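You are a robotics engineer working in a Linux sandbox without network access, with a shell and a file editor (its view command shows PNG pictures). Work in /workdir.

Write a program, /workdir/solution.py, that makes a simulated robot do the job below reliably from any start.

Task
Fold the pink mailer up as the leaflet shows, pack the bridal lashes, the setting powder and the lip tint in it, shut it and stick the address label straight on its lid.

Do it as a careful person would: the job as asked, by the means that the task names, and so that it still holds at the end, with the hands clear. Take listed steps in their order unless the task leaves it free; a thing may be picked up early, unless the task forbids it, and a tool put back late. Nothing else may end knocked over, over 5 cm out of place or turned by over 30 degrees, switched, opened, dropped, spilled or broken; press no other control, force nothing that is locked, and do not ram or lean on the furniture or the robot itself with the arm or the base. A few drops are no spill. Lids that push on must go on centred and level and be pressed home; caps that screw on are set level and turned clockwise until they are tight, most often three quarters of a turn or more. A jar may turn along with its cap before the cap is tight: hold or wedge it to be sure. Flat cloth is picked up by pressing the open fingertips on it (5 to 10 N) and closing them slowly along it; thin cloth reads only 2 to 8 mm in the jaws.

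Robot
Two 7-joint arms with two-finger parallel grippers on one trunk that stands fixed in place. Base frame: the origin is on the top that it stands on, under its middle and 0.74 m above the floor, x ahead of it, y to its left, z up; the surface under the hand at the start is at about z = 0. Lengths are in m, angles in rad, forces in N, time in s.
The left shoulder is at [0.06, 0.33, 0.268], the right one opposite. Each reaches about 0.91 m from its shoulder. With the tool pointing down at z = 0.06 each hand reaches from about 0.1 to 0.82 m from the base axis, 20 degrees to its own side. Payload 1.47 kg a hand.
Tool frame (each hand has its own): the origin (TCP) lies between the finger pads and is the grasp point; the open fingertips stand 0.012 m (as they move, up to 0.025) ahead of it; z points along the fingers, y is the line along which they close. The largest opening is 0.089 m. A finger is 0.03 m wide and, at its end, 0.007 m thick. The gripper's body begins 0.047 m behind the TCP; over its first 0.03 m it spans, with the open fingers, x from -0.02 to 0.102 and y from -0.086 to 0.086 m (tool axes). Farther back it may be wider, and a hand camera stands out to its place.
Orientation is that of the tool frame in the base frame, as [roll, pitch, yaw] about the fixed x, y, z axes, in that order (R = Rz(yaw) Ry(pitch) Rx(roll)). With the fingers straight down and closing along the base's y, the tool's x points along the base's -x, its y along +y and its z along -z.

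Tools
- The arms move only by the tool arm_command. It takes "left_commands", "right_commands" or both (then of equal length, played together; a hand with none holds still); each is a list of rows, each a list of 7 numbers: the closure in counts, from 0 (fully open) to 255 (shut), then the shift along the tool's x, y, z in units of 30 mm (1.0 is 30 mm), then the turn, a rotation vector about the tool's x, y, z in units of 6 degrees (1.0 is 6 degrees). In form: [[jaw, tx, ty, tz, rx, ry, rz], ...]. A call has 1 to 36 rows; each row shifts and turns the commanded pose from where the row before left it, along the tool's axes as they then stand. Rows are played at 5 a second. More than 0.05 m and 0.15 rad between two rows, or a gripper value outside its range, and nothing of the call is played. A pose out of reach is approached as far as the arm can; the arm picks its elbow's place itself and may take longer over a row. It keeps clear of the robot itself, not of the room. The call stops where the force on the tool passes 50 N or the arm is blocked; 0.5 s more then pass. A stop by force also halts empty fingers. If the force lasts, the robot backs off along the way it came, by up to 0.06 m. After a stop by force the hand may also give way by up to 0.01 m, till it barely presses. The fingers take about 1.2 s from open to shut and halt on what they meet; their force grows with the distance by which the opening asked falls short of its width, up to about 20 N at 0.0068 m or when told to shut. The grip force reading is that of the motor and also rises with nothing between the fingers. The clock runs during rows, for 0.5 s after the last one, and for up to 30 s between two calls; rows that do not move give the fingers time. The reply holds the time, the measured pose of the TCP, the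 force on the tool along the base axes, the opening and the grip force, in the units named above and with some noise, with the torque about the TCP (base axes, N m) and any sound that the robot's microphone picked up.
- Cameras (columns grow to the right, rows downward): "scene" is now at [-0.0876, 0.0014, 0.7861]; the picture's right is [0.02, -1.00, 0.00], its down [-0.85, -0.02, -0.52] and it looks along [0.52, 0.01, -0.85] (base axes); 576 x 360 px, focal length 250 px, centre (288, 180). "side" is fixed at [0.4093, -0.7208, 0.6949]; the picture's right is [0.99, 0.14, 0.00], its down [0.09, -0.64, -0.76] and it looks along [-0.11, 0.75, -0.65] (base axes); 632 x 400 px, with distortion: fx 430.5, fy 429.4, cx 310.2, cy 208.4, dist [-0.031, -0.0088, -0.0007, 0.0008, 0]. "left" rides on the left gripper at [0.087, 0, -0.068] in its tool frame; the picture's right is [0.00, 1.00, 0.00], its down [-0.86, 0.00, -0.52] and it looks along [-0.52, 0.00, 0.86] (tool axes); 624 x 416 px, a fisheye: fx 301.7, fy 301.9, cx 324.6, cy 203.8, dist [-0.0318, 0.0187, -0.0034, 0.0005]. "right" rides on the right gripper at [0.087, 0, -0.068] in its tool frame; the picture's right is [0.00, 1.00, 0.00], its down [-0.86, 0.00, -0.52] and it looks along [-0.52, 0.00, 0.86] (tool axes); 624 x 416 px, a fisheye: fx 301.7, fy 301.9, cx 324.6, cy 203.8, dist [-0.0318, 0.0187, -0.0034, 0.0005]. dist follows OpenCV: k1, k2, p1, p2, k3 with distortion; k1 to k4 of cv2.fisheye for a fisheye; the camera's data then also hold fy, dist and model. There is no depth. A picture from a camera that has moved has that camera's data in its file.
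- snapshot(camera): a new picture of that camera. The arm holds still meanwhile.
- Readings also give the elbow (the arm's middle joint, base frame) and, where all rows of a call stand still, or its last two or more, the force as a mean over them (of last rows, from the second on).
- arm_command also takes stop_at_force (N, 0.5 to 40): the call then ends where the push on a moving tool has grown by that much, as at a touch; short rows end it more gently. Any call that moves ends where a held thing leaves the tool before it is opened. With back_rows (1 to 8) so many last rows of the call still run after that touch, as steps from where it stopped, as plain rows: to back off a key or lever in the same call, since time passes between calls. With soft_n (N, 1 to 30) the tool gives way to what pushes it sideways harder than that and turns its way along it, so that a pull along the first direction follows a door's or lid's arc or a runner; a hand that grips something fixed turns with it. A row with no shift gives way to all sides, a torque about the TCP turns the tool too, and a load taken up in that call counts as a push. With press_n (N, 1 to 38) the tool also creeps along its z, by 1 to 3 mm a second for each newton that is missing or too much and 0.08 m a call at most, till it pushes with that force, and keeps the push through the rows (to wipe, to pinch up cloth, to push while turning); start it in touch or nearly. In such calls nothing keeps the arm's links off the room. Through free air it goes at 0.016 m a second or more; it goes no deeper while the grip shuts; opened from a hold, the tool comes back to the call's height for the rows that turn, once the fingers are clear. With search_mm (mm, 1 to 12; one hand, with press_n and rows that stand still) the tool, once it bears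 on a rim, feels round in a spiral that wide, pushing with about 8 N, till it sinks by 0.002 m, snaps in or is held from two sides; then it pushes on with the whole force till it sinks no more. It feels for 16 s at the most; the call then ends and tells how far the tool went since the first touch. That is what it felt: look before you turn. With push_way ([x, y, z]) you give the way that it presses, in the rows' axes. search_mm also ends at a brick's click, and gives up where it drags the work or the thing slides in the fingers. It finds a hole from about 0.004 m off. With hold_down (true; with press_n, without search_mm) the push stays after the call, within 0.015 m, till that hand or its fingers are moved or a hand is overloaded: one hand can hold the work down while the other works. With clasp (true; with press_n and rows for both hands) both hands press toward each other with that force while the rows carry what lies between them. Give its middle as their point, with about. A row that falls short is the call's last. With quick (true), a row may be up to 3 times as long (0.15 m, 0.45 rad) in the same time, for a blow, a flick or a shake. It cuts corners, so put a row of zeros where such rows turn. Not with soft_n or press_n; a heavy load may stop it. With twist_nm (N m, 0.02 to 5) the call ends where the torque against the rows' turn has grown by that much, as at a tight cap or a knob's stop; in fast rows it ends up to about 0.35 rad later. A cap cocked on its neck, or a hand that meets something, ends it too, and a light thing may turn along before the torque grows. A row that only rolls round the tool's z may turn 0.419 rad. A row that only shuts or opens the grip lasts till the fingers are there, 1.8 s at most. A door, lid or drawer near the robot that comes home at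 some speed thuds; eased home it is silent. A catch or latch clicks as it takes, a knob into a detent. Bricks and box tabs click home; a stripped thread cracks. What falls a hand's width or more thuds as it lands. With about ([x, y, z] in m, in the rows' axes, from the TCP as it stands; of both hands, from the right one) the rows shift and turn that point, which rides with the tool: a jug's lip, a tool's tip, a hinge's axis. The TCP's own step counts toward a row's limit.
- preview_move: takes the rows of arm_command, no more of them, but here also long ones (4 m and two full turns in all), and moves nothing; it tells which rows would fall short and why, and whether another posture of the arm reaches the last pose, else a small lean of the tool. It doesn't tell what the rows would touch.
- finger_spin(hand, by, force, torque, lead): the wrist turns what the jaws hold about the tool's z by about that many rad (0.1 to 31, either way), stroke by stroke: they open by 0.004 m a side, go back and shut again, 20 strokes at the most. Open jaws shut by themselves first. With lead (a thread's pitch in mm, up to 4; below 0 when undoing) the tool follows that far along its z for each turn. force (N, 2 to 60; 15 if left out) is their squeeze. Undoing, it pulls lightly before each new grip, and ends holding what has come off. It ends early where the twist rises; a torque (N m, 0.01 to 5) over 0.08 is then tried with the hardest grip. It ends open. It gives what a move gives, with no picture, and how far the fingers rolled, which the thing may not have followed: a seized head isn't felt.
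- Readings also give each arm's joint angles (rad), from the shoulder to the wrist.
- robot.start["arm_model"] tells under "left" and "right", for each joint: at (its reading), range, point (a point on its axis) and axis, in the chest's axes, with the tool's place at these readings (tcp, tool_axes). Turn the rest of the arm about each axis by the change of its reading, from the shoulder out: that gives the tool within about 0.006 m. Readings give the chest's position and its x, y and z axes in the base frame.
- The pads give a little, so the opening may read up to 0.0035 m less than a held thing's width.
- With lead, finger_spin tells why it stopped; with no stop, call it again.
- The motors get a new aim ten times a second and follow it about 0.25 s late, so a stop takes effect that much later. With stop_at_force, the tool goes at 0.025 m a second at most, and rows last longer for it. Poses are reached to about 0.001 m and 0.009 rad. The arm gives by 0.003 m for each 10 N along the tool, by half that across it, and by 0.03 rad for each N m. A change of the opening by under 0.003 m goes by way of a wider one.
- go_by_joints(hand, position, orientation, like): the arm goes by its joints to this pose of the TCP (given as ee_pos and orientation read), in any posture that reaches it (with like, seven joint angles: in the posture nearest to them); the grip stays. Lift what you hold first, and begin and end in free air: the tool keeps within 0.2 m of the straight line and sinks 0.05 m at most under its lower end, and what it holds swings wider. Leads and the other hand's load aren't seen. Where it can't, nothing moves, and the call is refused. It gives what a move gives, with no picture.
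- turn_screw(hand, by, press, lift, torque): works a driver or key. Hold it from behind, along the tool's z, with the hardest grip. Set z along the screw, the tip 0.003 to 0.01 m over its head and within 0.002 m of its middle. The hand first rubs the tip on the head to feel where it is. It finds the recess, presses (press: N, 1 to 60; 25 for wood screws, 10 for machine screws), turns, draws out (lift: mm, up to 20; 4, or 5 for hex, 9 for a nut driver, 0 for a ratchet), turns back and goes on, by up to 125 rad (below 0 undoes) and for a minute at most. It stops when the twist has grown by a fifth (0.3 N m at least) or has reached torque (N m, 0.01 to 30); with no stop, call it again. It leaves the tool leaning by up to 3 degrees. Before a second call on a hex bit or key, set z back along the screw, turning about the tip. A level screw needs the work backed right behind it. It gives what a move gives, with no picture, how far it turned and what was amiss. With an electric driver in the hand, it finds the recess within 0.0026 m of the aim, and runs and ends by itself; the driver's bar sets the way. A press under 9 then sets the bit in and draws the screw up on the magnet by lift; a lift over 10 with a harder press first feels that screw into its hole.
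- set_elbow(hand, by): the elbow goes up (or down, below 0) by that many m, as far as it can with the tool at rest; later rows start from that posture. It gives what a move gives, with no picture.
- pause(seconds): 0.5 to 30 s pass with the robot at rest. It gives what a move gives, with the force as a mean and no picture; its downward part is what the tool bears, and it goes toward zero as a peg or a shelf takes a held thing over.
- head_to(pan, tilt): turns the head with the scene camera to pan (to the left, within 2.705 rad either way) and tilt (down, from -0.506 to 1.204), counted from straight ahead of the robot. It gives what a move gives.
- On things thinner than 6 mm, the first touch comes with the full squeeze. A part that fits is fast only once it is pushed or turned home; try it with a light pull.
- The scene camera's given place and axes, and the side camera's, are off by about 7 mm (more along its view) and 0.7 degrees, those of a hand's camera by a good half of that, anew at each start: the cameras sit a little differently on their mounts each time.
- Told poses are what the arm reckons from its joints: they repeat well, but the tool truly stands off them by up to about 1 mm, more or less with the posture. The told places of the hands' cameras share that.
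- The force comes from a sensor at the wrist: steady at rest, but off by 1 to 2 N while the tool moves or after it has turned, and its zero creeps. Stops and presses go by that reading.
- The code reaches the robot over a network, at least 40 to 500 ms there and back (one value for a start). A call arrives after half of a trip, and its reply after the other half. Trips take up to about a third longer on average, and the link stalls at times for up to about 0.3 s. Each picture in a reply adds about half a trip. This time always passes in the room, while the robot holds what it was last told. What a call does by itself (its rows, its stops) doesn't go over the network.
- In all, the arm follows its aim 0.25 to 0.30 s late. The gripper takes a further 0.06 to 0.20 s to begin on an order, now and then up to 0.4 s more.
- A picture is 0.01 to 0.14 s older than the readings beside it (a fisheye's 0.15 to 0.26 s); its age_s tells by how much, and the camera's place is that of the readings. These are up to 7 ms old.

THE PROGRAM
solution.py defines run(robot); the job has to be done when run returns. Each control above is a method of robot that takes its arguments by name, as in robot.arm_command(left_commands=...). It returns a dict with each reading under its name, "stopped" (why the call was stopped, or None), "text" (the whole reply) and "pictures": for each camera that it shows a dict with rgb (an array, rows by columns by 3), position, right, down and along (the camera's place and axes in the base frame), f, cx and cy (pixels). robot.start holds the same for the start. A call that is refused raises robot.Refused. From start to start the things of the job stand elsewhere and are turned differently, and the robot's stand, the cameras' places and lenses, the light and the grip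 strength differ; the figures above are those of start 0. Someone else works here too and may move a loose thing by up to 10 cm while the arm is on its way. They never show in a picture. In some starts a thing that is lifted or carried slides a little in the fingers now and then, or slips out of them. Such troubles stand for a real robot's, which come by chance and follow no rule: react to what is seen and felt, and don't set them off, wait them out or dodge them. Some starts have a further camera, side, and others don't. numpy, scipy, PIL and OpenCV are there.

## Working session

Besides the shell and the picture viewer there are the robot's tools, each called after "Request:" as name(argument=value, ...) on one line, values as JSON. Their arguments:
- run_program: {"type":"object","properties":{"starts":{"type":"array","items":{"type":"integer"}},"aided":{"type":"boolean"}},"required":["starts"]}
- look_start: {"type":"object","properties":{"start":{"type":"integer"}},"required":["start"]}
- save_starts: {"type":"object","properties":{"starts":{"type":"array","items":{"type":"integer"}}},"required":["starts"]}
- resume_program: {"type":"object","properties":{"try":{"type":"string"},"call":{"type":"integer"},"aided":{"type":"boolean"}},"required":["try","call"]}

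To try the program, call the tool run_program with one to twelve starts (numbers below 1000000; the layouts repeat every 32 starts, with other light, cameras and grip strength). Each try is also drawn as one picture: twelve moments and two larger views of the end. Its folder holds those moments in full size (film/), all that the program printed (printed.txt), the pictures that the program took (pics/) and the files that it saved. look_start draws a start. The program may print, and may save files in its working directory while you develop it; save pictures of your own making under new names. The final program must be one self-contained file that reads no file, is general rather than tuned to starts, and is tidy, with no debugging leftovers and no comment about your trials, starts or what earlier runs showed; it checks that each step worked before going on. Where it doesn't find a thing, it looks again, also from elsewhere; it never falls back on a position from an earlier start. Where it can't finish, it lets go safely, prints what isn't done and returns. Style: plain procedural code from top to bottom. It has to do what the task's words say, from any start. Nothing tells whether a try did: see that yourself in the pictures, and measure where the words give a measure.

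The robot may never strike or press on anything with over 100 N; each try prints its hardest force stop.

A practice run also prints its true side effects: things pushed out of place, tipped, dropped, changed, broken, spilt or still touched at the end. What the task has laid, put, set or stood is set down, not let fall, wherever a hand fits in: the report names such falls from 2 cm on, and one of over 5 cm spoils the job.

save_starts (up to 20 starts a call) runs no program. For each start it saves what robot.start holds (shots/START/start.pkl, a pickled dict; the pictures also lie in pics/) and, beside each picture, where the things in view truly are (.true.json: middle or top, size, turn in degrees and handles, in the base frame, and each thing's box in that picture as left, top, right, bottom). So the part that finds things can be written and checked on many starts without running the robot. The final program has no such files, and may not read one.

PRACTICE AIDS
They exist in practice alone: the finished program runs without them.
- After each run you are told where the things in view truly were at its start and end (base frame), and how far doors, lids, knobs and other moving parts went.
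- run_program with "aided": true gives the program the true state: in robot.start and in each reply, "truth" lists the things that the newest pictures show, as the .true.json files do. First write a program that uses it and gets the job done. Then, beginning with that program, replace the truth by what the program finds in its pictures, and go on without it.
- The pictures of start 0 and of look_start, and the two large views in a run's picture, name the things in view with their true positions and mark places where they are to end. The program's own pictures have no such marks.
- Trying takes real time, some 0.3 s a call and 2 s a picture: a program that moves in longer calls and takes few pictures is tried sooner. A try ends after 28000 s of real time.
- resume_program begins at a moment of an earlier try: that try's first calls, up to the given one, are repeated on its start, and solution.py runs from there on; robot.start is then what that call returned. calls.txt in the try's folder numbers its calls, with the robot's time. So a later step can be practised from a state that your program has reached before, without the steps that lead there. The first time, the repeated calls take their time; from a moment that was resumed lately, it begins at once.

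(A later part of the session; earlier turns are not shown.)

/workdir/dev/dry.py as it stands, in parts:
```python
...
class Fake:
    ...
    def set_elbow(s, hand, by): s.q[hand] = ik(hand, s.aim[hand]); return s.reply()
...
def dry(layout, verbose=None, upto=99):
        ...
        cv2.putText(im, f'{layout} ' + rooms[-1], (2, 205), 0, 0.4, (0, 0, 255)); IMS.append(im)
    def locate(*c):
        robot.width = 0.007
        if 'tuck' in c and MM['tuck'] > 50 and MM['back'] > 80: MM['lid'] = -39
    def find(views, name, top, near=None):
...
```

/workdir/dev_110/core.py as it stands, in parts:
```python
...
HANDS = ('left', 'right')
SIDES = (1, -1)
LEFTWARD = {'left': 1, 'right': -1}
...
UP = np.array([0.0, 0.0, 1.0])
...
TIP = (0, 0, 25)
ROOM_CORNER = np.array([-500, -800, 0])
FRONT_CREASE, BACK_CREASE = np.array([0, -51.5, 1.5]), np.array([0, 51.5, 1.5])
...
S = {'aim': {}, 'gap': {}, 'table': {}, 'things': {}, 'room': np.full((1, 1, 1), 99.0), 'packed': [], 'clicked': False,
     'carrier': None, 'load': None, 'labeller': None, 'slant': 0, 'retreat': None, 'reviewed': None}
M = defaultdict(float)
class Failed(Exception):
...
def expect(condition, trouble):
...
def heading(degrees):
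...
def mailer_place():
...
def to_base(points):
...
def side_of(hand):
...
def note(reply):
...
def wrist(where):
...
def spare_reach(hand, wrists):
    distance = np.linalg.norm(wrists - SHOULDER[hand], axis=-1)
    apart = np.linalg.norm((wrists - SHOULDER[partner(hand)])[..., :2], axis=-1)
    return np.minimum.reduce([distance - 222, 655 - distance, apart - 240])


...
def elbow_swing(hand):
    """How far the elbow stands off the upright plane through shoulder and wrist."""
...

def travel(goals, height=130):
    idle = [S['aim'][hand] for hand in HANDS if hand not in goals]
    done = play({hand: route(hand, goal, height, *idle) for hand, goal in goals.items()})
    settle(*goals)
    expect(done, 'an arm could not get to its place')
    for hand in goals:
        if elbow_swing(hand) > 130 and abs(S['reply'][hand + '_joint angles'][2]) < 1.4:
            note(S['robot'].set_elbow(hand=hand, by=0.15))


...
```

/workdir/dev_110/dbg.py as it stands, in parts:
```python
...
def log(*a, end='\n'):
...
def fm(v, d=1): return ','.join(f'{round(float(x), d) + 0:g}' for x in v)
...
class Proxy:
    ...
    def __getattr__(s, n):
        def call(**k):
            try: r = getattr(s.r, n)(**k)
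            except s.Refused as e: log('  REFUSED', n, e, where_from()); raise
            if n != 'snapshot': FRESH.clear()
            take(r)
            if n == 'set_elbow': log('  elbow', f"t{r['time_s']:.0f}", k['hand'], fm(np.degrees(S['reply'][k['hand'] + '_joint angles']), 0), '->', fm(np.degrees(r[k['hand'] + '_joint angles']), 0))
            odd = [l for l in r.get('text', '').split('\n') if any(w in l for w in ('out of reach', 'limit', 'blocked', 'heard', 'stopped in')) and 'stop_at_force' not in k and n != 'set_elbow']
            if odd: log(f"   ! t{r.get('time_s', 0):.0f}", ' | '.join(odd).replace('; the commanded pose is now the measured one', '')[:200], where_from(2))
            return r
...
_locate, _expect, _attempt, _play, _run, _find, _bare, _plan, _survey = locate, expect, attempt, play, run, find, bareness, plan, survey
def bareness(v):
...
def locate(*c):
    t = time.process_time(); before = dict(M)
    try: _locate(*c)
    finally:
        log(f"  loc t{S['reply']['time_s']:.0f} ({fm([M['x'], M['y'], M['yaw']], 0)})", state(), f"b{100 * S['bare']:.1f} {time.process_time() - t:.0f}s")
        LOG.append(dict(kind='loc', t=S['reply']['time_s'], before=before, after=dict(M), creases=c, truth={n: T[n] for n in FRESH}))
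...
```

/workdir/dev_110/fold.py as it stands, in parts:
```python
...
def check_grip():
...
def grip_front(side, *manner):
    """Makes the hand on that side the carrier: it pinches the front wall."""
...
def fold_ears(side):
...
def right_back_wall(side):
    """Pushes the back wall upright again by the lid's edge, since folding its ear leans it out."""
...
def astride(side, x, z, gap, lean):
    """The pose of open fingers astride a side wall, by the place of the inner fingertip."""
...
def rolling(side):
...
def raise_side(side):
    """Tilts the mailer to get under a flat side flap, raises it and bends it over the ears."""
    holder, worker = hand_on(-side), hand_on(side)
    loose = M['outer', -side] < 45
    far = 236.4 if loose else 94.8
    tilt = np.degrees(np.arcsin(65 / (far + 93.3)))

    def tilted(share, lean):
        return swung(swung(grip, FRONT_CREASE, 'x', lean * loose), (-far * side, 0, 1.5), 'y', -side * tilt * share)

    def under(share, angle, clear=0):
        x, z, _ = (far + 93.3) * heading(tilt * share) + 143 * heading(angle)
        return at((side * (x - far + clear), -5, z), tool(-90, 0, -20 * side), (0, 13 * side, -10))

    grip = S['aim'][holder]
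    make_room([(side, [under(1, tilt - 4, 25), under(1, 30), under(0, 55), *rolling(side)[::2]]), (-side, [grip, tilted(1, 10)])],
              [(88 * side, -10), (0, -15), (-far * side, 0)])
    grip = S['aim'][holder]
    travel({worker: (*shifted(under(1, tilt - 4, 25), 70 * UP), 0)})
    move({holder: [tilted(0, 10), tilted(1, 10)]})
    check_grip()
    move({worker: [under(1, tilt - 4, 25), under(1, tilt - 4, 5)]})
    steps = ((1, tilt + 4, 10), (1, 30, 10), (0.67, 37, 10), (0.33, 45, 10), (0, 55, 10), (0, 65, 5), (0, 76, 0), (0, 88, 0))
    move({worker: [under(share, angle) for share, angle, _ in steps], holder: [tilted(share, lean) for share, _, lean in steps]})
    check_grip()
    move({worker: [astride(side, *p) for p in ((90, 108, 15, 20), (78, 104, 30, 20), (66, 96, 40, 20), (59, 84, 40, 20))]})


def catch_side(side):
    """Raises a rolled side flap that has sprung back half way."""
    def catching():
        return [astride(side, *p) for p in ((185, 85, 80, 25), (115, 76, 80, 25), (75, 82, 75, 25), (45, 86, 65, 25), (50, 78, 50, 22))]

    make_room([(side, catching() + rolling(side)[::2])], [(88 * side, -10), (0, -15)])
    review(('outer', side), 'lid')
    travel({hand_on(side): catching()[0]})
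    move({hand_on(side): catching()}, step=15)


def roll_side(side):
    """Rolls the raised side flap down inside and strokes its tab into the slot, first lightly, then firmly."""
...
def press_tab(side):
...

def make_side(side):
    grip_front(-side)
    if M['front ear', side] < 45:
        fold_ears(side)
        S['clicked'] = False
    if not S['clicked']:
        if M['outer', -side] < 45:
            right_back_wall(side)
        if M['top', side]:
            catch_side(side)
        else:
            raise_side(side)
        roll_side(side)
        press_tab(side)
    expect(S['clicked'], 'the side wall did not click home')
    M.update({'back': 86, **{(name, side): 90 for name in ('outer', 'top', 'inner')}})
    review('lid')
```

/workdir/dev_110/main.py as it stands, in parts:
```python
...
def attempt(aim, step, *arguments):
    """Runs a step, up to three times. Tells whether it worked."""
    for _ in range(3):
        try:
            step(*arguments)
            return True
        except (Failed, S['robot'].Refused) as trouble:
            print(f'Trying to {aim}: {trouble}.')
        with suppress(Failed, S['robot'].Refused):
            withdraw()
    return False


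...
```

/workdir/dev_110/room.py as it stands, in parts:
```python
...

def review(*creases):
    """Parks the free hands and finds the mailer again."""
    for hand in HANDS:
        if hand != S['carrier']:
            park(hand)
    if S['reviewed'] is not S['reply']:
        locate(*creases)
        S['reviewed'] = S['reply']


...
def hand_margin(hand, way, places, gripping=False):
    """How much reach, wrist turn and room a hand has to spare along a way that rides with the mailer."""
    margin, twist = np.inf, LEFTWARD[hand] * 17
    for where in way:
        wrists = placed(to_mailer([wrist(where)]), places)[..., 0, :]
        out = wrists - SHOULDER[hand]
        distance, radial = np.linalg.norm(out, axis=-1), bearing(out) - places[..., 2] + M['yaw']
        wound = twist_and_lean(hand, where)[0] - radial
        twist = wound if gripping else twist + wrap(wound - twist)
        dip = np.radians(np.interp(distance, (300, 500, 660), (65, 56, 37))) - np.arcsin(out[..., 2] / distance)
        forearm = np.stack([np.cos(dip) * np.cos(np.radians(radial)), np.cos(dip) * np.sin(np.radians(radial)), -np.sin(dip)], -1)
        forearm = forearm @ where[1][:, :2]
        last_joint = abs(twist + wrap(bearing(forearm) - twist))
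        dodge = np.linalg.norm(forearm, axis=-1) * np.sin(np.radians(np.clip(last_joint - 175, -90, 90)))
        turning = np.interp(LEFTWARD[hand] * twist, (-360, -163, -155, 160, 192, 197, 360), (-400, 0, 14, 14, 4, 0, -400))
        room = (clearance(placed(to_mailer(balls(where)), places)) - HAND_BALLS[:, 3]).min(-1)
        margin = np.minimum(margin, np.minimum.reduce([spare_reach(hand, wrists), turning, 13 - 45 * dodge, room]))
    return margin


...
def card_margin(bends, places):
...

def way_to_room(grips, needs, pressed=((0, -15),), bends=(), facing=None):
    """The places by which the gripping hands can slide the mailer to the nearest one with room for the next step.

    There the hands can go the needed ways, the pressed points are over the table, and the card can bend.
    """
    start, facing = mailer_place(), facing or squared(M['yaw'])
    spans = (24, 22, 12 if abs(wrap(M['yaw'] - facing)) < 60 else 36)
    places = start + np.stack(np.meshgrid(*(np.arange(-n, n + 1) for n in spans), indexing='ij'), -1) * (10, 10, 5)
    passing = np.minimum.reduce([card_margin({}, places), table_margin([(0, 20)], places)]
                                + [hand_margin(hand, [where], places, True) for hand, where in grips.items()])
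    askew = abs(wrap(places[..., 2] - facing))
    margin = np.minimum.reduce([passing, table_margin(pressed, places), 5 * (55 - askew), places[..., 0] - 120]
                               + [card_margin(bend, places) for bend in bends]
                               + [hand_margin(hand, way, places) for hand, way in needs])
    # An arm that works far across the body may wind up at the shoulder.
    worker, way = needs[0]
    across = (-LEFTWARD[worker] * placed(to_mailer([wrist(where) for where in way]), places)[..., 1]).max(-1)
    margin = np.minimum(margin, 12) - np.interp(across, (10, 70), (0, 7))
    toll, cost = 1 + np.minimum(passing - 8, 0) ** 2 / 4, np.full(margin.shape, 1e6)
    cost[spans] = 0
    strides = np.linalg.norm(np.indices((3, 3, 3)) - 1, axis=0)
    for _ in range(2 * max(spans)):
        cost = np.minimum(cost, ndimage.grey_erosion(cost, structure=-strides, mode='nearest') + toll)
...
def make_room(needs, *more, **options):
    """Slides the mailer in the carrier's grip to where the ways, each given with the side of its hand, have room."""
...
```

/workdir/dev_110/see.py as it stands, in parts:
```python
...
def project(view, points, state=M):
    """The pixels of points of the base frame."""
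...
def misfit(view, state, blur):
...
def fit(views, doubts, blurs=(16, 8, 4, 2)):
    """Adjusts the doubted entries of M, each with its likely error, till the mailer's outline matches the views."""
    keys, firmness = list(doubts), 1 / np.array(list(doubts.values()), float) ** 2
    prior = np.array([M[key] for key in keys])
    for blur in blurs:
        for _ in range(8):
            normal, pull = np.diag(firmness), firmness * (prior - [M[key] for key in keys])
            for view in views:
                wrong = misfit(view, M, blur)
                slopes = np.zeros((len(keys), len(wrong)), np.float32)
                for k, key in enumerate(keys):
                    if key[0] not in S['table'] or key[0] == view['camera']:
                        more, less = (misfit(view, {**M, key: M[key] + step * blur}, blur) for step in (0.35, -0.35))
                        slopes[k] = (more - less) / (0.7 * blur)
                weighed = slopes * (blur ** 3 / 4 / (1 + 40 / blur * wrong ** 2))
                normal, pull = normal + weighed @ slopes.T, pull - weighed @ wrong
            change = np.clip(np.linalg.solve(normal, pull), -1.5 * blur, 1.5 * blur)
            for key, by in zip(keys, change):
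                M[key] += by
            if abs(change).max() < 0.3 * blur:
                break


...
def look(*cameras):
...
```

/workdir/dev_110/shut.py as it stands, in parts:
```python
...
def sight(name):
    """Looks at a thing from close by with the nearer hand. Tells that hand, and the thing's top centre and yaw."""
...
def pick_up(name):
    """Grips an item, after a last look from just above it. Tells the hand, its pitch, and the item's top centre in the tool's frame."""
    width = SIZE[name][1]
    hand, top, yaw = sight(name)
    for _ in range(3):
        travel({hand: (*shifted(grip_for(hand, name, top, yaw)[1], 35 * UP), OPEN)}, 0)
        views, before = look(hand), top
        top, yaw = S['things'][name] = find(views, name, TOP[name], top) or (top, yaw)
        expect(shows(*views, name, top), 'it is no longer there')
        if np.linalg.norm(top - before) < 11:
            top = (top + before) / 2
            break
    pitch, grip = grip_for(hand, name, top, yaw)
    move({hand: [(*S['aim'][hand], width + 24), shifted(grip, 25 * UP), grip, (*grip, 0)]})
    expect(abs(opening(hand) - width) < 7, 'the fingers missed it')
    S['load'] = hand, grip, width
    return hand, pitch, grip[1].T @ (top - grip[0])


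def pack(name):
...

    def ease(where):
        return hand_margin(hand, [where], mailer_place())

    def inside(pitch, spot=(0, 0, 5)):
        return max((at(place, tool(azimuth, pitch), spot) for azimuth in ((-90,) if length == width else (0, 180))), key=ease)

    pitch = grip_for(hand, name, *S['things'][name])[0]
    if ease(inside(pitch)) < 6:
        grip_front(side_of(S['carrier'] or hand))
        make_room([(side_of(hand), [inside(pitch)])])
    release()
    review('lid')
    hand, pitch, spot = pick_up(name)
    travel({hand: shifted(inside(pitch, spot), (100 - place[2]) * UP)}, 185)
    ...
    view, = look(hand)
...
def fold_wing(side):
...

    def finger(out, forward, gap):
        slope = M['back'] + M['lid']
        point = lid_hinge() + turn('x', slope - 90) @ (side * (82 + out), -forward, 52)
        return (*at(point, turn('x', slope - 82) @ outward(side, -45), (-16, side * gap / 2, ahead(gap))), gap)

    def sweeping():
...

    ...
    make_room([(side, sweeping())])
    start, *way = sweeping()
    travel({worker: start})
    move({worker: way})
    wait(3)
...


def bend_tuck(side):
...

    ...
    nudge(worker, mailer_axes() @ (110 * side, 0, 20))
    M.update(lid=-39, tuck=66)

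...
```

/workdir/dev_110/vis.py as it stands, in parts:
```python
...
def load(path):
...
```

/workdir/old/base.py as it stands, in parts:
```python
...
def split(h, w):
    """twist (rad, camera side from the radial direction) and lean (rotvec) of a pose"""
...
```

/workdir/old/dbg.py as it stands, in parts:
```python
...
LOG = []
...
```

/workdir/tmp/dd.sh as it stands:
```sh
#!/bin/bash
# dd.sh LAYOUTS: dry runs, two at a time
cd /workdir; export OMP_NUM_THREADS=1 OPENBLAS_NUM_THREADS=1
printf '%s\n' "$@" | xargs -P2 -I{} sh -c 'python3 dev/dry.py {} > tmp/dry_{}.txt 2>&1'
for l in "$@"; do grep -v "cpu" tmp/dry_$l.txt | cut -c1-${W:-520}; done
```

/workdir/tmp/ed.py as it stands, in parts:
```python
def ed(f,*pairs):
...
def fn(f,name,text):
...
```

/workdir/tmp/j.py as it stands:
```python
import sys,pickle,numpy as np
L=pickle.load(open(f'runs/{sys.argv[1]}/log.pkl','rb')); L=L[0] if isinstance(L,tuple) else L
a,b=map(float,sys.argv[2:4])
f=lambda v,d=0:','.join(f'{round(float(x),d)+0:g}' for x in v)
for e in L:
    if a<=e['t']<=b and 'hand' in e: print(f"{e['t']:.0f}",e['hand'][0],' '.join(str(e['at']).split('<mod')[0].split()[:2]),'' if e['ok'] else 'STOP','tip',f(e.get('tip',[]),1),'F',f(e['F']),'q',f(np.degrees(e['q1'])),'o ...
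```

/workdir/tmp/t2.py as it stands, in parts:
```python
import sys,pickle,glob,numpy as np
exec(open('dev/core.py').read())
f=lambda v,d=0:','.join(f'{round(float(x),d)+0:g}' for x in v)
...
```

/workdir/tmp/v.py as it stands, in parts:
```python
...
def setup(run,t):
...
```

```bash
cd /workdir && cat > tmp/e.py <<'E'
exec(open('tmp/ed.py').read())
ed('core',"""    return np.minimum.reduce([distance - 222, 655 - distance, apart - 240])""",
"""    past_trunk = np.maximum(wrists[..., 0] - 72, LEFTWARD[hand] * wrists[..., 1])
    return np.minimum.reduce([distance - 222, 655 - distance, apart - 240, past_trunk])""",
"set_elbow(hand=hand, by=0.15)","set_elbow(hand=hand, by=0.3)",
"ROOM_CORNER = ","LID_SAG = -33\nROOM_CORNER = ")
ed('see',"""                M[key] += by
""","""                M[key] += by
            M['lid'] = max(M['lid'], LID_SAG)
""")
fn('see','locate','''
def locate(*creases, guesses=()):
    """Looks where the mailer lies now and how far the named creases are bent; searches wider if it isn't as expected."""
    views, before = look(*HANDS, 'scene'), dict(M)
    knowns = [view['known'] for view in views]

    def refit(doubts, blurs):
        if S['packed'] and M['lid'] < 80:
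            stack = to_base([(x, y, z) for x in (-56, 56) for y in (-28, 36) for z in (3, 74)])
            for view, known in zip(views, knowns):
                view['known'] = cv2.fillConvexPoly(known.copy(), cv2.convexHull(np.int32(project(view, stack))), 0)
        fit(views, doubts, blurs)

    def wrongness(change):
        return sum((misfit(view, {**M, **change}, 4) ** 2).sum() for view in views)

    def try_out(changes):
        refit({'x': 60, 'y': 60, 'yaw': 20}, (16, 8))
        best = min(changes, key=wrongness)
        if wrongness(best) < 0.8 * wrongness({}):
            M.update(best)

    for shift in [None, 0 * UP] + [70 * heading(way) for way in range(0, 360, 60)]:
        if shift is not None:
            M.clear()
            M.update(before, x=before['x'] + shift[0], y=before['y'] + shift[1])
            loose = not any(M['outer', side] for side in SIDES)
            creases = list(dict.fromkeys(['back'] * loose + ['lid', *creases]))
            if loose:
                try_out([{'base': base, 'back': back, 'lid': lid} for back in range(0, 91, 10) for lid in (-25, 0) for base in (0, back)])
        if guesses:
            try_out(guesses)
        for crease in creases:
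            try_out([{crease: angle} for angle in range(-30 * (crease == 'lid'), 111, 10)])
        refit({'x': 30, 'y': 30, 'yaw': 15, **{crease: 15 for crease in [*creases] + ['base'] * bool(M['base'])}}, (8, 4, 2))
        if bareness(views) < 0.045:
            return
    M.clear()
    M.update(before)
    raise Failed('the mailer does not look as it should')
''')
ed('room',"def review(*creases):","def review(*creases, guesses=()):","        locate(*creases)","        locate(*creases, guesses=guesses)",
"spans = (24, 22, 12","spans = (24, 32, 12",
"bends=(), facing=None):","bends=(), item=None, facing=None):",
"the pressed points are over the table, and the card can bend.","the pressed points are over the table, the card can bend, and the item can be gripped.",
"""                               + [card_margin(bend, places) for bend in bends]
""","""                               + [card_margin(bend, places) for bend in bends]
                               + ([item_margin(item, places) / 3] if item else [])
""",
"def way_to_room(",'''def item_margin(name, places):
    """How much room an open hand has to spare between an item and the open mailer."""
    local = ((S['things'][name][0] - places) @ [1, 1j, 0]) * np.exp(-1j * np.radians(places[..., 2]))
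    return np.maximum(abs(local.real) - 165, abs(local.imag - 45) - 160)


def way_to_room(''')
ed('fold',"    review(('outer', side), 'lid')\n","")
fn('fold','make_side','''
def make_side(side):
    if not (M['top', side] and S['clicked']):
        if M['front ear', side]:
            # After a go that failed, the flap may lie flat, stand half raised, or be rolled and sprung back.
            review(('outer', side), guesses=[{('outer', side): angle, ('top', side): 42 * rolled, ('inner', side): 62 * rolled}
                                             for angle in range(0, 61, 10) for rolled in (0, 1)])
        grip_front(-side)
        if M['outer', side] < 15:
            fold_ears(side)
        if M['outer', -side] < 45:
            right_back_wall(side)
        if M['top', side]:
            catch_side(side)
        else:
            raise_side(side)
        S['clicked'] = False
        roll_side(side)
        press_tab(side)
    expect(S['clicked'], 'the side wall did not click home')
    M.update({'back': 86, **{(name, side): 90 for name in ('outer', 'top', 'inner')}})
    review('lid')
''')
ed('shut',"""    hand, top, yaw = sight(name)
    for _""","""    hand, top, yaw = sight(name)
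    expect(item_margin(name, mailer_place()) > 0, 'it lies too near the mailer')
    for _""",
"    if ease(inside(pitch)) < 6:","    if min(ease(inside(pitch)), item_margin(name, mailer_place()) / 3) < 6:",
"make_room([(side_of(hand), [inside(pitch)])])","make_room([(side_of(hand), [inside(pitch)])], item=name)",
"(side * (82 + out), -forward, 52)","(side * (82 + out), -forward - 2, 52)",
"""    start, *way = sweeping()
""","""    locate('lid')
    start, *way = sweeping()
""",
"M.update(lid=-39, tuck=66)","M.update(lid=LID_SAG, tuck=66)")
ed('main',"up to three times","up to four times","for _ in range(3):","for _ in range(4):")
ed('dbg',"def locate(*c):","def locate(*c, **k):","try: _locate(*c)","try: _locate(*c, **k)")
ed('dry',"def locate(*c):","def locate(*c, **k):","MM['lid'] = -39","MM['lid'] = -33")
E
python3 tmp/e.py; cat dev/mk.py; cat > tmp/rl.py <<'E'
# replays the recorded locates with the present code
import sys
sys.argv,A=sys.argv[:1],sys.argv[1:]
exec(open('/workdir/tmp/v.py').read().split("if __name__")[0])
for d in sorted(sum([glob.glob(f'/workdir/runs/{a}*') for a in A],[])):
    run=d.split('/')[-1]; LOG,ST=pickle.load(open(d+'/log.pkl','rb')); st={a:t for a,t,b in ST}; out=[]; lid=None
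    for e in LOG:
        if e['kind']=='loc' and st.get('pack the setting powder',1e9)-3<e['t']<st.get('shut the lid',1e9)+20:
            e,views=setup(run,e['t']); M.clear(); M.update(e['before']); M['lid']=max(M['lid'],-33); look=lambda *c:views
            c=e['creases'] or ('lid',)
            try: locate(*c); r=''
            except Failed: r='FAIL'
            t=e['truth'].get('lid'); out.append(f"{M['lid']:.0f}"+(f"/{t['now']:.0f}" if t else '')+f":{100*bareness(views):.1f}{r}")
    print(run,*out)
E
export OMP_NUM_THREADS=1; (python3 tmp/rl.py 110 > tmp/a.txt &  python3 tmp/rl.py 109 > tmp/b.txt; wait); cat tmp/a.txt tmp/b.txt
```

```text
# usage: mk.py [final] [from=RUN_startS:aim] [stop=aim] [spy=f1,f2] [extra=file]
import sys,pickle,base64,glob,os,py_compile
os.chdir('/workdir'); o=dict((a.split('=',1)+[1])[:2] for a in sys.argv[1:])
s=''.join(open(f'dev/{f}.py').read() for f in ('core','see','room','fold','shut','main'))
if 'final' not in o:
    s=s.replace("    if margin[spans] > min(","    log('  room', where_from(3).split()[-1], fm(start, 0), fm([margin[spans]], 0), '->', fm(places[tuple(cells[0])], 0), fm([margin[tuple(cells[0])], cost[tuple(cells[0])]], 0))\n    if margin[spans] > min(")
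    s+=open('dev/dbg.py').read()
    if 'stop' in o: s+=f"STOP = {o['stop']!r}\n"
    if 'spy' in o: s+=f"SPY = {o['spy'].split(',')!r}\n"
    if 'slow' in o: s+=f"SLOW = {o['slow'].split(',')!r}\n"
    if 'extra' in o: s+=open(o['extra']).read()
    if 'from' in o:
        run,aim=o['from'].split(':'); st=[x for x in pickle.load(open(f'runs/{run}/log.pkl','rb'))[1] if x[0].startswith(aim)][0]
        calls=[l.split() for l in open(f'runs/{run}/calls.txt') if l[0].isdigit()]
        print('resume',run,'call',[c[0] for c in calls if float(c[1])<=st[1]+0.06 and c[3]!='snapshot'][-1],st[:2],[' '.join(c) for c in calls if abs(float(c[1])-st[1])<1.5])
        cams=['scene','left','right']+['side']*bool(glob.glob(f"runs/*_{run.split('_')[1]}/pics/*side.png"))
        s+=f"RESUME = ({st[0]!r}, {base64.b64encode(st[2])!r}, {cams!r})\n"
open('solution.py','w').write(s); py_compile.compile('solution.py',doraise=True)
110_start102
110_start103 -29:0.3 -29:0.3 -28:0.5 -33:0.5 -33:0.4 -32:0.9 -28:0.8 -28:1.4 -28:0.6 -23:0.6 -23:1.6 -33:1.7 -33:0.6
110_start104 -31:0.2 -32:1.0 -33:1.4 -33:0.4 -33:0.4 -31:0.3 -31:0.3 -30:1.0 -31:0.3 -27:0.3 -29:0.3 -33:0.5 -33:0.4
110_start105 -26:0.5 -27:0.6 -26:0.8 -32:1.0 -32:0.8 -33:0.7 -28:0.7 -28:0.9 -29:0.7 -26:0.8 -27:1.3 -33:1.3 -33:1.0
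110_start107 -33:0.5 -33:1.2 -33:1.4 -32:0.8 -32:0.9 -30:0.7 -32:0.9 -32:0.8 -32:0.4 -21:0.5 -23:0.8 -33:0.7 -33:0.6
110_start112 -33:0.7 -33:1.1 -33:1.7 -33:1.4 -33:0.9 -30:1.5 -20:1.5 -20:2.0 -19:0.9 -18:1.1 -20:2.7 -33:2.5 -33:0.8
110_start114 -30:0.2 -31:0.9 -32:1.3 -33:0.4 -33:0.5 -30:0.7 -26:0.8 -26/-30:2.4 -27:0.3 -25:0.4 -30:0.7 -33:0.6 -33:0.3
110_start115 -32:1.3 -33:0.7 -33:1.0 -33:0.1 -33:0.1 -32:0.3 -5/-10:2.1 0/-10:1.6 -9/-8:0.3 -9:0.6 -24/-8:2.5 -13:1.8 -33:1.8 -33:2.0
110_start116 -30:0.3 -28:0.2 -28:0.3 -32:0.2 -32:0.1 -32:0.4 -26:0.5 -26/-32:1.0 -26:0.4 -25:0.5 -33:0.5 -33:0.4
110_start119 -33:0.3 -33:0.7 -33:0.8 -33:1.0 -33/-27:2.6
110_start125 -33:1.1 -33:1.2 -32:2.2 -33:2.5 -32:1.9 -33:2.3 -33:1.7 -33:2.1 -32:0.8 -8/-18:1.7 -8/-18:1.7 -12/-12:0.7 -12:0.7 -14:1.6 -17:1.7 -18:2.7 -33:2.7 -33:1.4
110_start98 -24:0.1 -24/-26:0.5 -24/-26:0.6 -32/-32:0.7 -32/-32:0.5 -32:0.2 -26:0.3 -26:0.9 -26:0.1 -23:0.2 -33:0.2 -33:0.2
109_start33 -29:0.2 -28:0.4 -28:0.4 -33:0.4 -33:0.4 -29:0.4 -29:0.5 -29:0.4 -23:0.5 -33:0.5 -33:0.4
109_start39 -26:0.2 -25:0.1 -25:0.3 -33:0.7 -33:0.5 -33:0.6 -33:0.8 -33/-32:1.8 -30:0.3 -31:0.3 -28:1.0 -33:1.2 -33:0.3
109_start44 -26:0.2 -25:0.4 -25:0.4 -33:0.5 -33:0.4 -33:0.4 -24:0.4 -24/-31:0.8 -23:0.3 -21:0.4 -33:0.4 -33:0.6
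109_start47 -24:0.2 -24:0.3 -24:0.4 -32:0.3 -32:0.2 -33:0.3 -26:0.3 -26/-31:0.6 -24:0.2 -23:0.2 -33:0.2 -33:0.2
109_start48 -33:0.3 -33:0.8 -33:0.9 -33:0.3 -33:0.4 -31:1.5 -31:1.7 -31:1.2 -31:0.3 -27:0.3 -28:0.5 -33:0.5 -33:0.5
109_start51 -33:0.2 -33:0.7 -32:0.5 -33:0.7 -33:0.4 -33:0.8 -28:1.1 -28:1.6 -27:0.4 -25:0.5 -28:0.4 -33:0.5 -33:0.3
109_start61 -33:1.2 -33:1.1 -33:1.0 -33:1.2 -33:0.7 -33:0.6 -33:0.3 -9/-11:2.8 -2/-11:0.5 -13/-11:0.3 -13:0.6 -16:1.6 -19:1.8 -18:2.8 -33:2.8 -33:1.5
109_start62 -28:0.3 -27/-26:0.3 -27/-26:0.4 -33/-32:0.4 -33/-32:0.3 -33:1.1 -26:1.4 -26:0.5 -25:0.4 -25:0.3 -33:0.3 -33:0.3
109_start63 -23:0.2 -23:0.4 -23:0.5 -33:0.4 -33:0.2 -33:0.3 -28:0.2 -28/-32:0.3 -28:0.3 -23:0.2 -33:0.3 -33:0.3
109_start73 -27:0.7 -27:0.4 -27:0.5 -32:0.6 -33:0.6 -32:0.4 -29:0.5 -29:0.8 -28:1.1 -25:1.1 -26:1.9 -33:2.4 -33:1.3
109_start75
109_start87
```

```bash
cd /workdir && cat > tmp/t4.py <<'E'
exec(open('/workdir/tmp/v.py').read().split("if __name__")[0])
for run in ('110_start102','109_start87','101_start26','110_start107','110_start119','109_start51'):
    LOG,ST=pickle.load(open(f'/workdir/runs/{run}/log.pkl','rb')); st={a:t for a,t,b in ST}
    for e in LOG:
        if e['kind']=='loc' and e['creases']==('front',) and st['lock one side']<e['t']<st.get('pack the setting powder',1e9):
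          for side in SIDES:
            if e['before'].get(('front ear',side)) and e['before'].get(('outer',side),0)<80:
                e,views=setup(run,e['t']); M.clear(); M.update(e['before']); look=lambda *c:views
                if 'x' in sys.argv: M.update({(n,side):0 for n in ('outer','top','inner')})
                try: locate(('outer', side), guesses=[{('outer', side): angle, ('top', side): 42 * rolled, ('inner', side): 62 * rolled} for angle in range(0, 61, 10) for rolled in (0, 1)]); r=''
                except Failed: r='FAIL'
                w='left' if side<0 else 'right'
                print(run,round(e['t']),[round(M[n,side]) for n in ('outer','top','inner')],[round(e['truth'][f'{w} {n}']['now']) if f'{w} {n}' in e['truth'] else None for n in ('outer wall','wall top','inner wall')],f"{100*bareness(views):.1f}",r)
E
python3 tmp/t4.py; python3 tmp/t4.py x; W=420 tmp/dd.sh 6 7 8 16 18 19 9 11 23 29
```

```text
110_start102 555 [1, 0, 0] [None, 0, 0] 0.5 
110_start102 650 [-27, 42, 62] [None, 0, 0] 0.4 
109_start87 566 [46, 42, 62] [47, 47, 8] 0.6 
109_start87 609 [50, 42, 62] [49, 47, -25] 1.2 
110_start102 555 [1, 0, 0] [None, 0, 0] 0.5 
110_start102 650 [0, 0, 0] [None, 0, 0] 0.3 
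109_start87 566 [47, 42, 62] [47, 47, 8] 0.6 
109_start87 609 [62, 0, 0] [49, 47, -25] 1.2 
6 edge inf t738 lift_l[203,75,-56:8] lever_[273,85,-76:12] push_b[233,75,-61:3]{l0.18room4 l3.0tw6 l3.0j78} fold_e[303,-105,-91:2]{l0.5j73 l0.0room3 l0.4j73} right_[203,-5,-56:12] raise_[373,-85,-76:10] fold_e[383,-165,-91:12] raise_[403,-255,-76:12] pack[373,-5,-86:12] fold_w[323,-5,-71:12] fold_w[293,-5,-91:12] bend_t[303,-75,-76:11] close_[273,25,-91:12] presen[273,25,39:11] 
     r.roll_s350:j7=197 r.bend_t150:jump=66
7 edge inf t735 lift_l[205,166,-78:8] lever_[295,96,-78:12] push_b[245,66,-78:4]{l0.18room4 card5 r1.0room8} fold_e[365,306,-88:12] right_[255,56,-73:12] raise_[355,-84,-78:10] fold_e[365,-104,-88:12] raise_[405,-224,-73:11] pack[405,-4,-88:12] fold_w[365,-4,-68:12] fold_w[305,6,-93:12] bend_t[315,-24,-73:12] close_[315,-24,-88:12] presen[295,66,37:9] 
     r.roll_s350:j7=199 r.bend_t147:jump=66 r.take_l248:j4=179,post:0 r.take_l254:j4=179,post:0
8 edge inf t740 lift_l[209,55,-64:12] lever_[269,55,-84:12] push_b[239,55,-79:9] fold_e[349,275,-94:12] right_[229,35,-84:12] raise_[349,-85,-79:9] fold_e[389,-155,-94:12] raise_[409,-235,-74:11] pack[399,-5,-89:12] fold_w[349,-5,-69:12] fold_w[309,-5,-94:12] bend_t[319,-35,-74:12] close_[299,-25,-89:12] presen[269,-15,36:12] 
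     r.roll_s350:j7=197 r.bend_t147:jump=84 r.bend_t150:j3=217 r.let_go16:j3=177 r.bend_t152:j3=172 r.park10:j3=172
16 edge inf t746 lift_l[160,55,-60:7] lever_[250,75,-75:6] push_b[210,75,-60:-6]{card-6 l0.18room-2 l3.0tw3} fold_e[330,285,-95:-1]{l0.0room-2 l0.1room1 l0.4reach5} right_[200,45,-55:12] raise_[340,275,-95:10] fold_e[310,95,-80:6] raise_[330,95,-100:10] fold_w[280,65,-75:12] fold_w[270,65,-95:12] bend_t[330,-135,-85:12] close_[250,25,-100:12] presen[250,55,45:10] 
     r.park10:j3=161 r.park10:j3=161 r.park10:j3=152 r.bend_t147:jump=75 r.bend_t150:jump=72
18 edge inf t722 lift_l[149,114,-118:-2]{r1.0reach-2 card2 l2.0room5} lever_[259,84,-73:1 c184]{l4.0room1 card4 l2.0reach7} push_b[219,64,-63:-3]{card-4 l0.18room-4 l3.0tw5} fold_e[329,-106,-78:-1]{l0.5j7-2 l0.4j7-1 l0.6reach3} right_[219,24,-53:11] raise_[389,-76,-73:11] fold_e[12] raise_[449,-186,-68:11] fold_w[289,-6,-73:11] fold_w[12] bend_t[7] close_[269,64,-88:12] presen[399,-166,22:12] 
     r.take_l248:j4=178,post:0 r.take_l254:j4=178
19 edge inf t740 lift_l[201,84,-50:0]{r1.0room-1 l0.1room-1 card-1} lever_[261,84,-75:5] push_b[221,74,-75:-4]{l3.0reach-4 l0.20room-3 r1.1room-2} fold_e[341,314,-90:6] right_[201,54,-55:11] raise_[371,-86,-75:11] fold_e[371,-106,-90:12] raise_[411,-246,-75:11] pack[371,-6,-85:12] fold_w[311,4,-70:12] fold_w[281,-6,-85:12] bend_t[301,-56,-75:11] close_[291,-26,-90:12] presen[251,64,45:10] 
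     l.make_r184:j4=179 l.let_go16:j4=179 r.push_b240:post:1 r.roll_s350:j7=197 r.bend_t147:j5=194,jump=133 r.bend_t150:j5=182 r.let_go16:j5=177
9 edge inf t725 lift_l[168,-146,-94:6] lever_[268,-76,-104:12] push_b[238,-76,-119:6] fold_e[318,124,-89:3]{r0.5j73 r0.4j74 r0.0room5} right_[288,54,-134:12] raise_[368,84,-104:10] fold_e[358,84,-94:12] raise_[428,214,-109:11] fold_w[318,104,-104:11] fold_w[318,104,-94:12] bend_t[8] close_[318,34,-89:11] presen[268,-36,31:12] 
     l.roll_s350:j7=196 l.bend_t147:jump=121 l.bend_t150:j3=191 l.let_go16:j3=191 l.bend_t152:j3=204 l.park10:j3=204
11 edge inf t734 lift_l[146,-144,-89:1]{l1.0reach1 r0.1room2 card7} lever_[256,-84,-104:3]{card4 r2.0reach4 r4.0room9} push_b[216,-74,-119:-1]{card-1 r0.18room1 r3.0tw5} fold_e[296,116,-94:0]{r0.6reach-0 r0.5j70 r0.0room0} right_[286,56,-134:12] raise_[346,76,-99:7] fold_e[336,76,-99:12] raise_[406,256,-104:12] fold_w[286,26,-104:12] fold_w[7] bend_t[346,176,-89:12] close_[246,-34,-84:12] presen[236,-14,36:11 c79] 
     l.roll_s350:j7=197 l.bend_t147:jump=62 l.bend_t150:jump=75
23 edge inf t733 lift_l[162,-149,-93:3]{l1.0reach4 r0.1room4 r2.0room5} lever_[242,-79,-108:0]{r1.0room-1 card1 r2.0reach3} push_b[222,-79,-123:0]{r0.18room-0 card0 r3.0tw3} fold_e[302,121,-98:-1]{r0.5j7-1 r0.4j7-1 r0.6reach2} right_[222,-19,-128:12] raise_[352,-279,-83:11] fold_e[312,11,-103:12] raise_[332,-89,-83:10] fold_w[302,-89,-103:12] fold_w[292,-49,-83:12] bend_t[342,191,-88:11] close_[232,-39,-83:12] presen
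     r.grip_f44:j4=178 r.make_r184:j4=178 l.bend_t147:jump=57 l.bend_t150:jump=70
29 edge inf t736 lift_l[147,-141,-87:2]{l1.0reach2 card3 r2.0room6} lever_[257,-81,-107:5] push_b[217,-81,-122:0]{card1 r3.0tw3 r0.18room3} fold_e[317,119,-97:0]{r0.5j7-0 r0.4j70 r0.0room1} right_[267,29,-132:11] raise_[357,89,-102:9] fold_e[347,89,-97:12] raise_[417,229,-107:11] fold_w[297,19,-107:11] fold_w[317,19,-92:12] bend_t[357,189,-82:12] close_[267,-11,-87:12] presen[267,-41,28:11] 
     l.roll_s350:j7=197 l.bend_t147:jump=101 l.bend_t150:j3=158 l.let_go16:j3=155 l.bend_t152:j3=172 l.park10:j3=173
```

```bash
cd /workdir && python3 - <<'E'
import pickle,numpy as np,glob
print(np.degrees(pickle.load(open('shots/0/start.pkl','rb'))['arm_model']['left']['range']).round().tolist())
for d in sorted(glob.glob('runs/110_*')+glob.glob('runs/109_*')):
    L=pickle.load(open(d+'/log.pkl','rb'))[0]; o={}
    for e in L:
        if e['kind']=='play':
            q=np.degrees(e['q1']); n=[a.split(':')[0] for a in e['at'].split() if a.split(':')[0] not in('travel','let_go','let_up','hold','slide','make_room')][0]
            for k,lim in ((0,135),(2,110),(4,165),(6,180)):
                if abs(q[k])>max(lim,o.get((n,k+1),0)): o[n,k+1]=abs(q[k])
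    print(d[5:].replace('start',''),*[f'{n[:9]}.j{k}={v:.0f}' for (n,k),v in o.items()])
E
grep -h "room bend_tuck\|room present" runs/110_*/log.txt | cut -c8-80
```

```text
[[-175.0, 175.0], [-116.0, 118.0], [-175.0, 175.0], [-3.0, 181.0], [-175.0, 175.0], [-95.0, 178.0], [-175.0, 175.0]]
109_33
109_39 take_labe.j1=136
109_44
109_47 park.j3=124
109_48 raise_sid.j1=154 roll_side.j1=171 roll_side.j3=114 press_tab.j1=158 release.j3=125 close_lid.j3=165 park.j3=149
109_51 fold_ears.j1=175 fold_ears.j3=119 withdraw.j1=142 park.j1=145 take_labe.j3=126
109_61 take_labe.j1=142 lay_label.j3=128
109_62
109_63 park.j3=119
109_73 take_labe.j1=161 lay_label.j3=134
109_75
109_87 raise_sid.j1=175 raise_sid.j3=113 roll_side.j1=175 withdraw.j1=171
110_102
110_103 roll_side.j1=169 roll_side.j3=117 press_tab.j1=147 take_labe.j1=139
110_104 roll_side.j1=165 roll_side.j3=114 press_tab.j1=147 take_labe.j3=128
110_105 roll_side.j1=169 roll_side.j3=119 press_tab.j1=150 take_labe.j1=154 lay_label.j3=133
110_107 fold_ears.j1=175 park.j1=139 both.j1=171 present_l.j1=167 present_l.j3=116 park.j3=160 take_labe.j1=151 lay_label.j3=134
110_112 roll_side.j1=169 roll_side.j3=118 press_tab.j1=147 bend_tuck.j3=120 park.j3=122 take_labe.j1=138
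110_114 take_labe.j1=138
110_115 roll_side.j1=141 press_tab.j1=150 park.j3=151 withdraw.j3=125
110_116
110_119 fold_ears.j1=175 park.j1=149
110_125 fold_ears.j1=175 fold_ears.j3=112 withdraw.j1=136 park.j1=143
110_98
bend_tuck:1272 291,82,-91 0 -> 331,12,-71 12,17
bend_tuck:1272 289,81,-90 0 -> 319,11,-70 12,17
bend_tuck:1272 320,-143,-84 -8 -> 320,-43,-114 12,22
bend_tuck:1272 287,-55,-88 0 -> 257,-15,-113 8,13
bend_tuck:1272 298,78,-89 1 -> 318,-32,-74 12,24
bend_tuck:1272 267,58,-86 1 -> 317,-52,-76 12,25
bend_tuck:1272 295,62,-82 4 -> 305,-28,-72 12,19
bend_tuck:1272 358,-22,68 12 -> 358,-22,73 12,2
bend_tuck:1272 275,-64,-94 1 -> 305,66,-104 12,28
bend_tuck:1272 409,-52,76 12 -> 399,-52,81 12,2
```

```bash
cd /workdir && for s in 125 119 115; do grep "room raise" runs/110_start$s/log.txt | head -1; python3 tmp/j.py 110_start$s 0 2000 | grep -E "roll_side|raise_side:1082" | head -5| cut -c1-120 | sed 's/make_side:112.//'; done; python3 tmp/j.py 110_start104 585 625 | grep " r " | cut -c1-120| sed 's/make_side:112.//'; grep -A3 "room raise" runs/110_start104/log.txt | tail -4 | cut -c1-100
```

```text
  room raise_side:1072 239,-79,-137 -134 -> 359,-279,-82 12,48
440 r raise_side:1082   tip 78.2,-3.5,77.7 F 0,-2,2 q -17,-12,-1,153,23,50,138 o40.0
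443 r roll_side:1103   tip 89.1,-3.4,24.5 F -1,3,1 q -19,-10,14,162,-2,26,169 o16.4
449 r roll_side:1104   tip 89.7,-3.6,17.5 F 0,0,1 q -58,-12,56,162,18,26,154 o14.8
456 r roll_side:1105   tip 88.4,-3,17.1 F -1,0,1 q -62,-13,61,161,23,27,150 o14.8
458 r let_go:770 roll_side:1106  tip 86.6,-3,89 F 0,0,0 q -52,-31,48,158,30,47,144 o29.5
  room raise_side:1072 189,-70,-137 -93 -> 359,-280,-82 12,53
527 r raise_side:1082   tip 77.5,-3,77 F 0,-2,1 q -43,-13,25,152,30,53,133 o40.8
531 r roll_side:1103   tip 89.2,-2.9,24.1 F -1,3,1 q -45,-12,42,162,10,26,160 o18.4
537 r roll_side:1104   tip 89.2,-3.7,19.9 F 0,0,0 q -57,-13,56,162,20,27,153 o14.7
544 r roll_side:1105   tip 88.1,-3.1,18.2 F 0,-1,0 q -59,-13,58,161,21,27,151 o15.2
546 r let_go:770 roll_side:1106  tip 85.9,-3.2,90 F 0,0,0 q -50,-30,46,158,28,47,145 o30.1
  room raise_side:1072 287,102,-49 -176 -> 347,292,-94 11,44
538 l raise_side:1082   tip -77.4,-3.1,77.7 F 0,1,0 q -15,-15,-6,156,22,50,140 o40.3
542 l roll_side:1103   tip -88.3,-4.6,24.5 F -1,-4,-1 q -19,-12,12,165,-1,26,169 o18.0
548 l roll_side:1104   tip -89.2,-3.3,18.9 F 0,0,-1 q -49,-14,45,164,17,26,155 o14.8
555 l roll_side:1105   tip -88.3,-3.4,17.7 F 0,0,-1 q -59,-16,57,164,28,28,147 o14.8
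557 l let_go:770 roll_side:1106  tip -86.2,-3.3,89.4 F 0,0,-2 q -52,-34,46,160,30,49,144 o29.5
588 r travel:286 raise_side:1075  tip 245,-5.8,138.5 F 0,0,0 q 74,-66,-55,166,-44,56,-111 o0.0
593 r raise_side:1078   tip 224.9,-4.9,67 F 0,0,-1 q 78,-43,-66,169,-47,30,-113 o0.0
595 r raise_side:1080   tip 98.5,-5.3,105.5 F 0,0,0 q 109,-28,-69,153,-33,26,-103 o0.0
597 r raise_side:1082   tip 78.2,-2.7,76.9 F 0,-1,1 q 125,-21,-84,151,-28,18,-106 o40.1
600 r roll_side:1103   tip 90.2,-3.2,23.9 F 1,3,-2 q 165,-27,-114,134,-39,44,-90 o16.3
606 r roll_side:1104   tip 89.7,-3,18.6 F 0,-1,-1 q 161,-33,-110,134,-47,47,-86 o14.9
613 r roll_side:1105   tip 88.5,-3.1,17.4 F 0,-2,-1 q 158,-38,-107,134,-52,49,-82 o14.9
614 r let_go:770 roll_side:1106  tip 85.9,-3.1,90 F 0,0,0 q 146,-34,-91,132,-42,57,-88 o30.0
616 r press_tab:1111   tip 88.6,-5.3,77.1 F 0,0,0 q 146,-34,-92,135,-44,53,-87 o0.0
618 r press_tab:1112   tip 86.8,-5.5,70.6 F -2,-2,12 q 147,-34,-94,135,-45,52,-87 o0.0
619 r let_up:323 press_tab:1113  tip 90.2,-5.6,89.3 F 0,0,0 q 143,-34,-89,135,-43,55,-88 o0.0
  room raise_side:1072 294,30,-75 -42 -> 344,80,-100 12,14
  loc t578 (345,81,-100) fw=90/90 bw=84/86 l=-23/-20 liw=86/90 rfe=95/90 rbe=94/90 d=-1.2,0.1,-0.3 b
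  elbow t590 right 74,-66,-55,166,-44,56,-111 -> 70,-62,-52,167,-38,52,-115
   ! t602 stopped in row 6 (right hand): the held thing left the tool roll_side:1104 make_side:1128
```

```bash
cd /workdir && cat > tmp/t5.py <<'E'
import numpy as np
exec(open('dev/core.py').read()); exec(open('dev/see.py').read()); exec(open('dev/fold.py').read())
s=open('dev/room.py').read().replace("        margin = np.minimum(margin, np.min","        print('   ',np.round([spare_reach(hand, wrists), LEFTWARD[hand]*twist, last_joint, 13 - 45 * dodge]),end='');margin = np.minimum(margin, np.min"); exec(s)
for place,hand in (((359,-279,-82),'right'),((403,-255,-76),'right'),((405,-224,-73),'right'),((449,-186,-68),'right'),((345,81,-100),'right'),((373,-55,-76),'left')):
    M['x'],M['y'],M['yaw']=place; side=side_of(hand)
    wedge=lambda z, span, gap=15: astride(side, 94.8 - span, z, gap, -np.degrees((gap - span) / (71 - z)))
    way=[rolling(side)[0],rolling(side)[4],wedge(27,3)]
    print(place,hand,end=''); m=hand_margin(hand,way,mailer_place()); print(' m',np.round(m),'wristy',[round(wrist(w)[1]) for w in way])
E
python3 tmp/t5.py
```

```text
(359, -279, -82) right    [122. 152. 134.  35.]    [ 86. 168. 168.  16.]    [ 80. 177. 203.   2.] m 2.0 wristy [-447, -354, -305]
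(403, -255, -76) right    [173. 153. 135.  35.]    [137. 166. 166.  17.]    [129. 174. 199.   3.] m 3.0 wristy [-420, -328, -281]
(405, -224, -73) right    [177. 155. 136.  34.]    [144. 168. 168.  16.]    [138. 176. 201.   2.] m 2.0 wristy [-387, -297, -249]
(449, -186, -68) right    [202. 156. 138.  33.]    [199. 168. 168.  16.]    [192. 175. 198.   3.] m 3.0 wristy [-344, -257, -211]
(345, 81, -100) right    [ 133. -126.  154.   19.]    [ 180. -119.  119.   34.]    [ 150. -116.  109.   45.] m 14.0 wristy [-86, 8, 56]
(373, -55, -76) left    [ 130. -127.  155.   19.]    [ 207. -119.  119.   34.]    [ 183. -116.  110.   44.] m 14.0 wristy [109, 17, -31]
```

```bash
cd /workdir && cat > tmp/e.py <<'E'
exec(open('tmp/ed.py').read())
ed('core',"""    for hand in goals:
        if elbow_swing(hand) > 130 and abs(S['reply'][hand + '_joint angles'][2]) < 1.4:
            note(S['robot'].set_elbow(hand=hand, by=0.3))
""","""    for hand in goals:
        raise_elbow(hand)
""","def travel(",'''def raise_elbow(hand, swing=130):
    if elbow_swing(hand) > swing and abs(S['reply'][hand + '_joint angles'][2]) < 1.4:
        note(S['robot'].set_elbow(hand=hand, by=0.3))


def travel(''')
ed('fold',"""for share, _, lean in steps]})
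    check_grip()
""","""for share, _, lean in steps]})
    check_grip()
    raise_elbow(worker, 90)
""")
ed('dbg',"fm(np.degrees(r[k['hand'] + '_joint angles']), 0))\n","fm(np.degrees(r[k['hand'] + '_joint angles']), 0), [l[:150] for l in r['text'].split('\\n') if 'elbow' in l and '_elbow:' not in l])\n")
E
python3 tmp/e.py; python3 dev/mk.py; grep -h "elbow" runs/110_start{98,116}/log.txt | head; W=420 tmp/dd.sh 0 1 3 4 5 10 12 13 14 15 17 20 21 22 24 25 26 27 28 30 31 2 | grep -v "^ *$"
```

```text
  elbow t12 right -21,-53,-29,152,-21,69,-10 -> -42,-48,-13,153,-6,65,-24
  elbow t22 right 1,-48,33,156,27,64,-10 -> 24,-41,13,157,9,59,5
  elbow t30 left -31,-56,35,146,28,85,73 -> 1,-45,13,147,10,77,94
  elbow t585 left 67,-42,-73,172,29,21,37 -> 34,-18,-31,167,69,43,11
  elbow t736 left 20,-56,-27,162,-23,73,23 -> -6,-50,-4,162,-4,68,3
  elbow t11 right -12,-58,-34,152,-28,72,-3 -> -48,-47,-7,153,-1,64,-29
  elbow t20 right -8,-46,48,149,35,65,-9 -> 25,-32,20,151,11,56,12
  elbow t27 left -31,-53,27,148,21,82,68 -> -1,-46,5,149,4,77,87
  elbow t80 right -3,-53,27,149,21,82,87 -> 24,-47,8,149,6,77,104
  elbow t389 right 34,-70,-45,158,-42,86,41 -> -12,-48,-10,161,-9,67,8
Still running in the background as job /tmp/bash_jobs.1000/f2d1d499a3c0 (pid 16315).
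```

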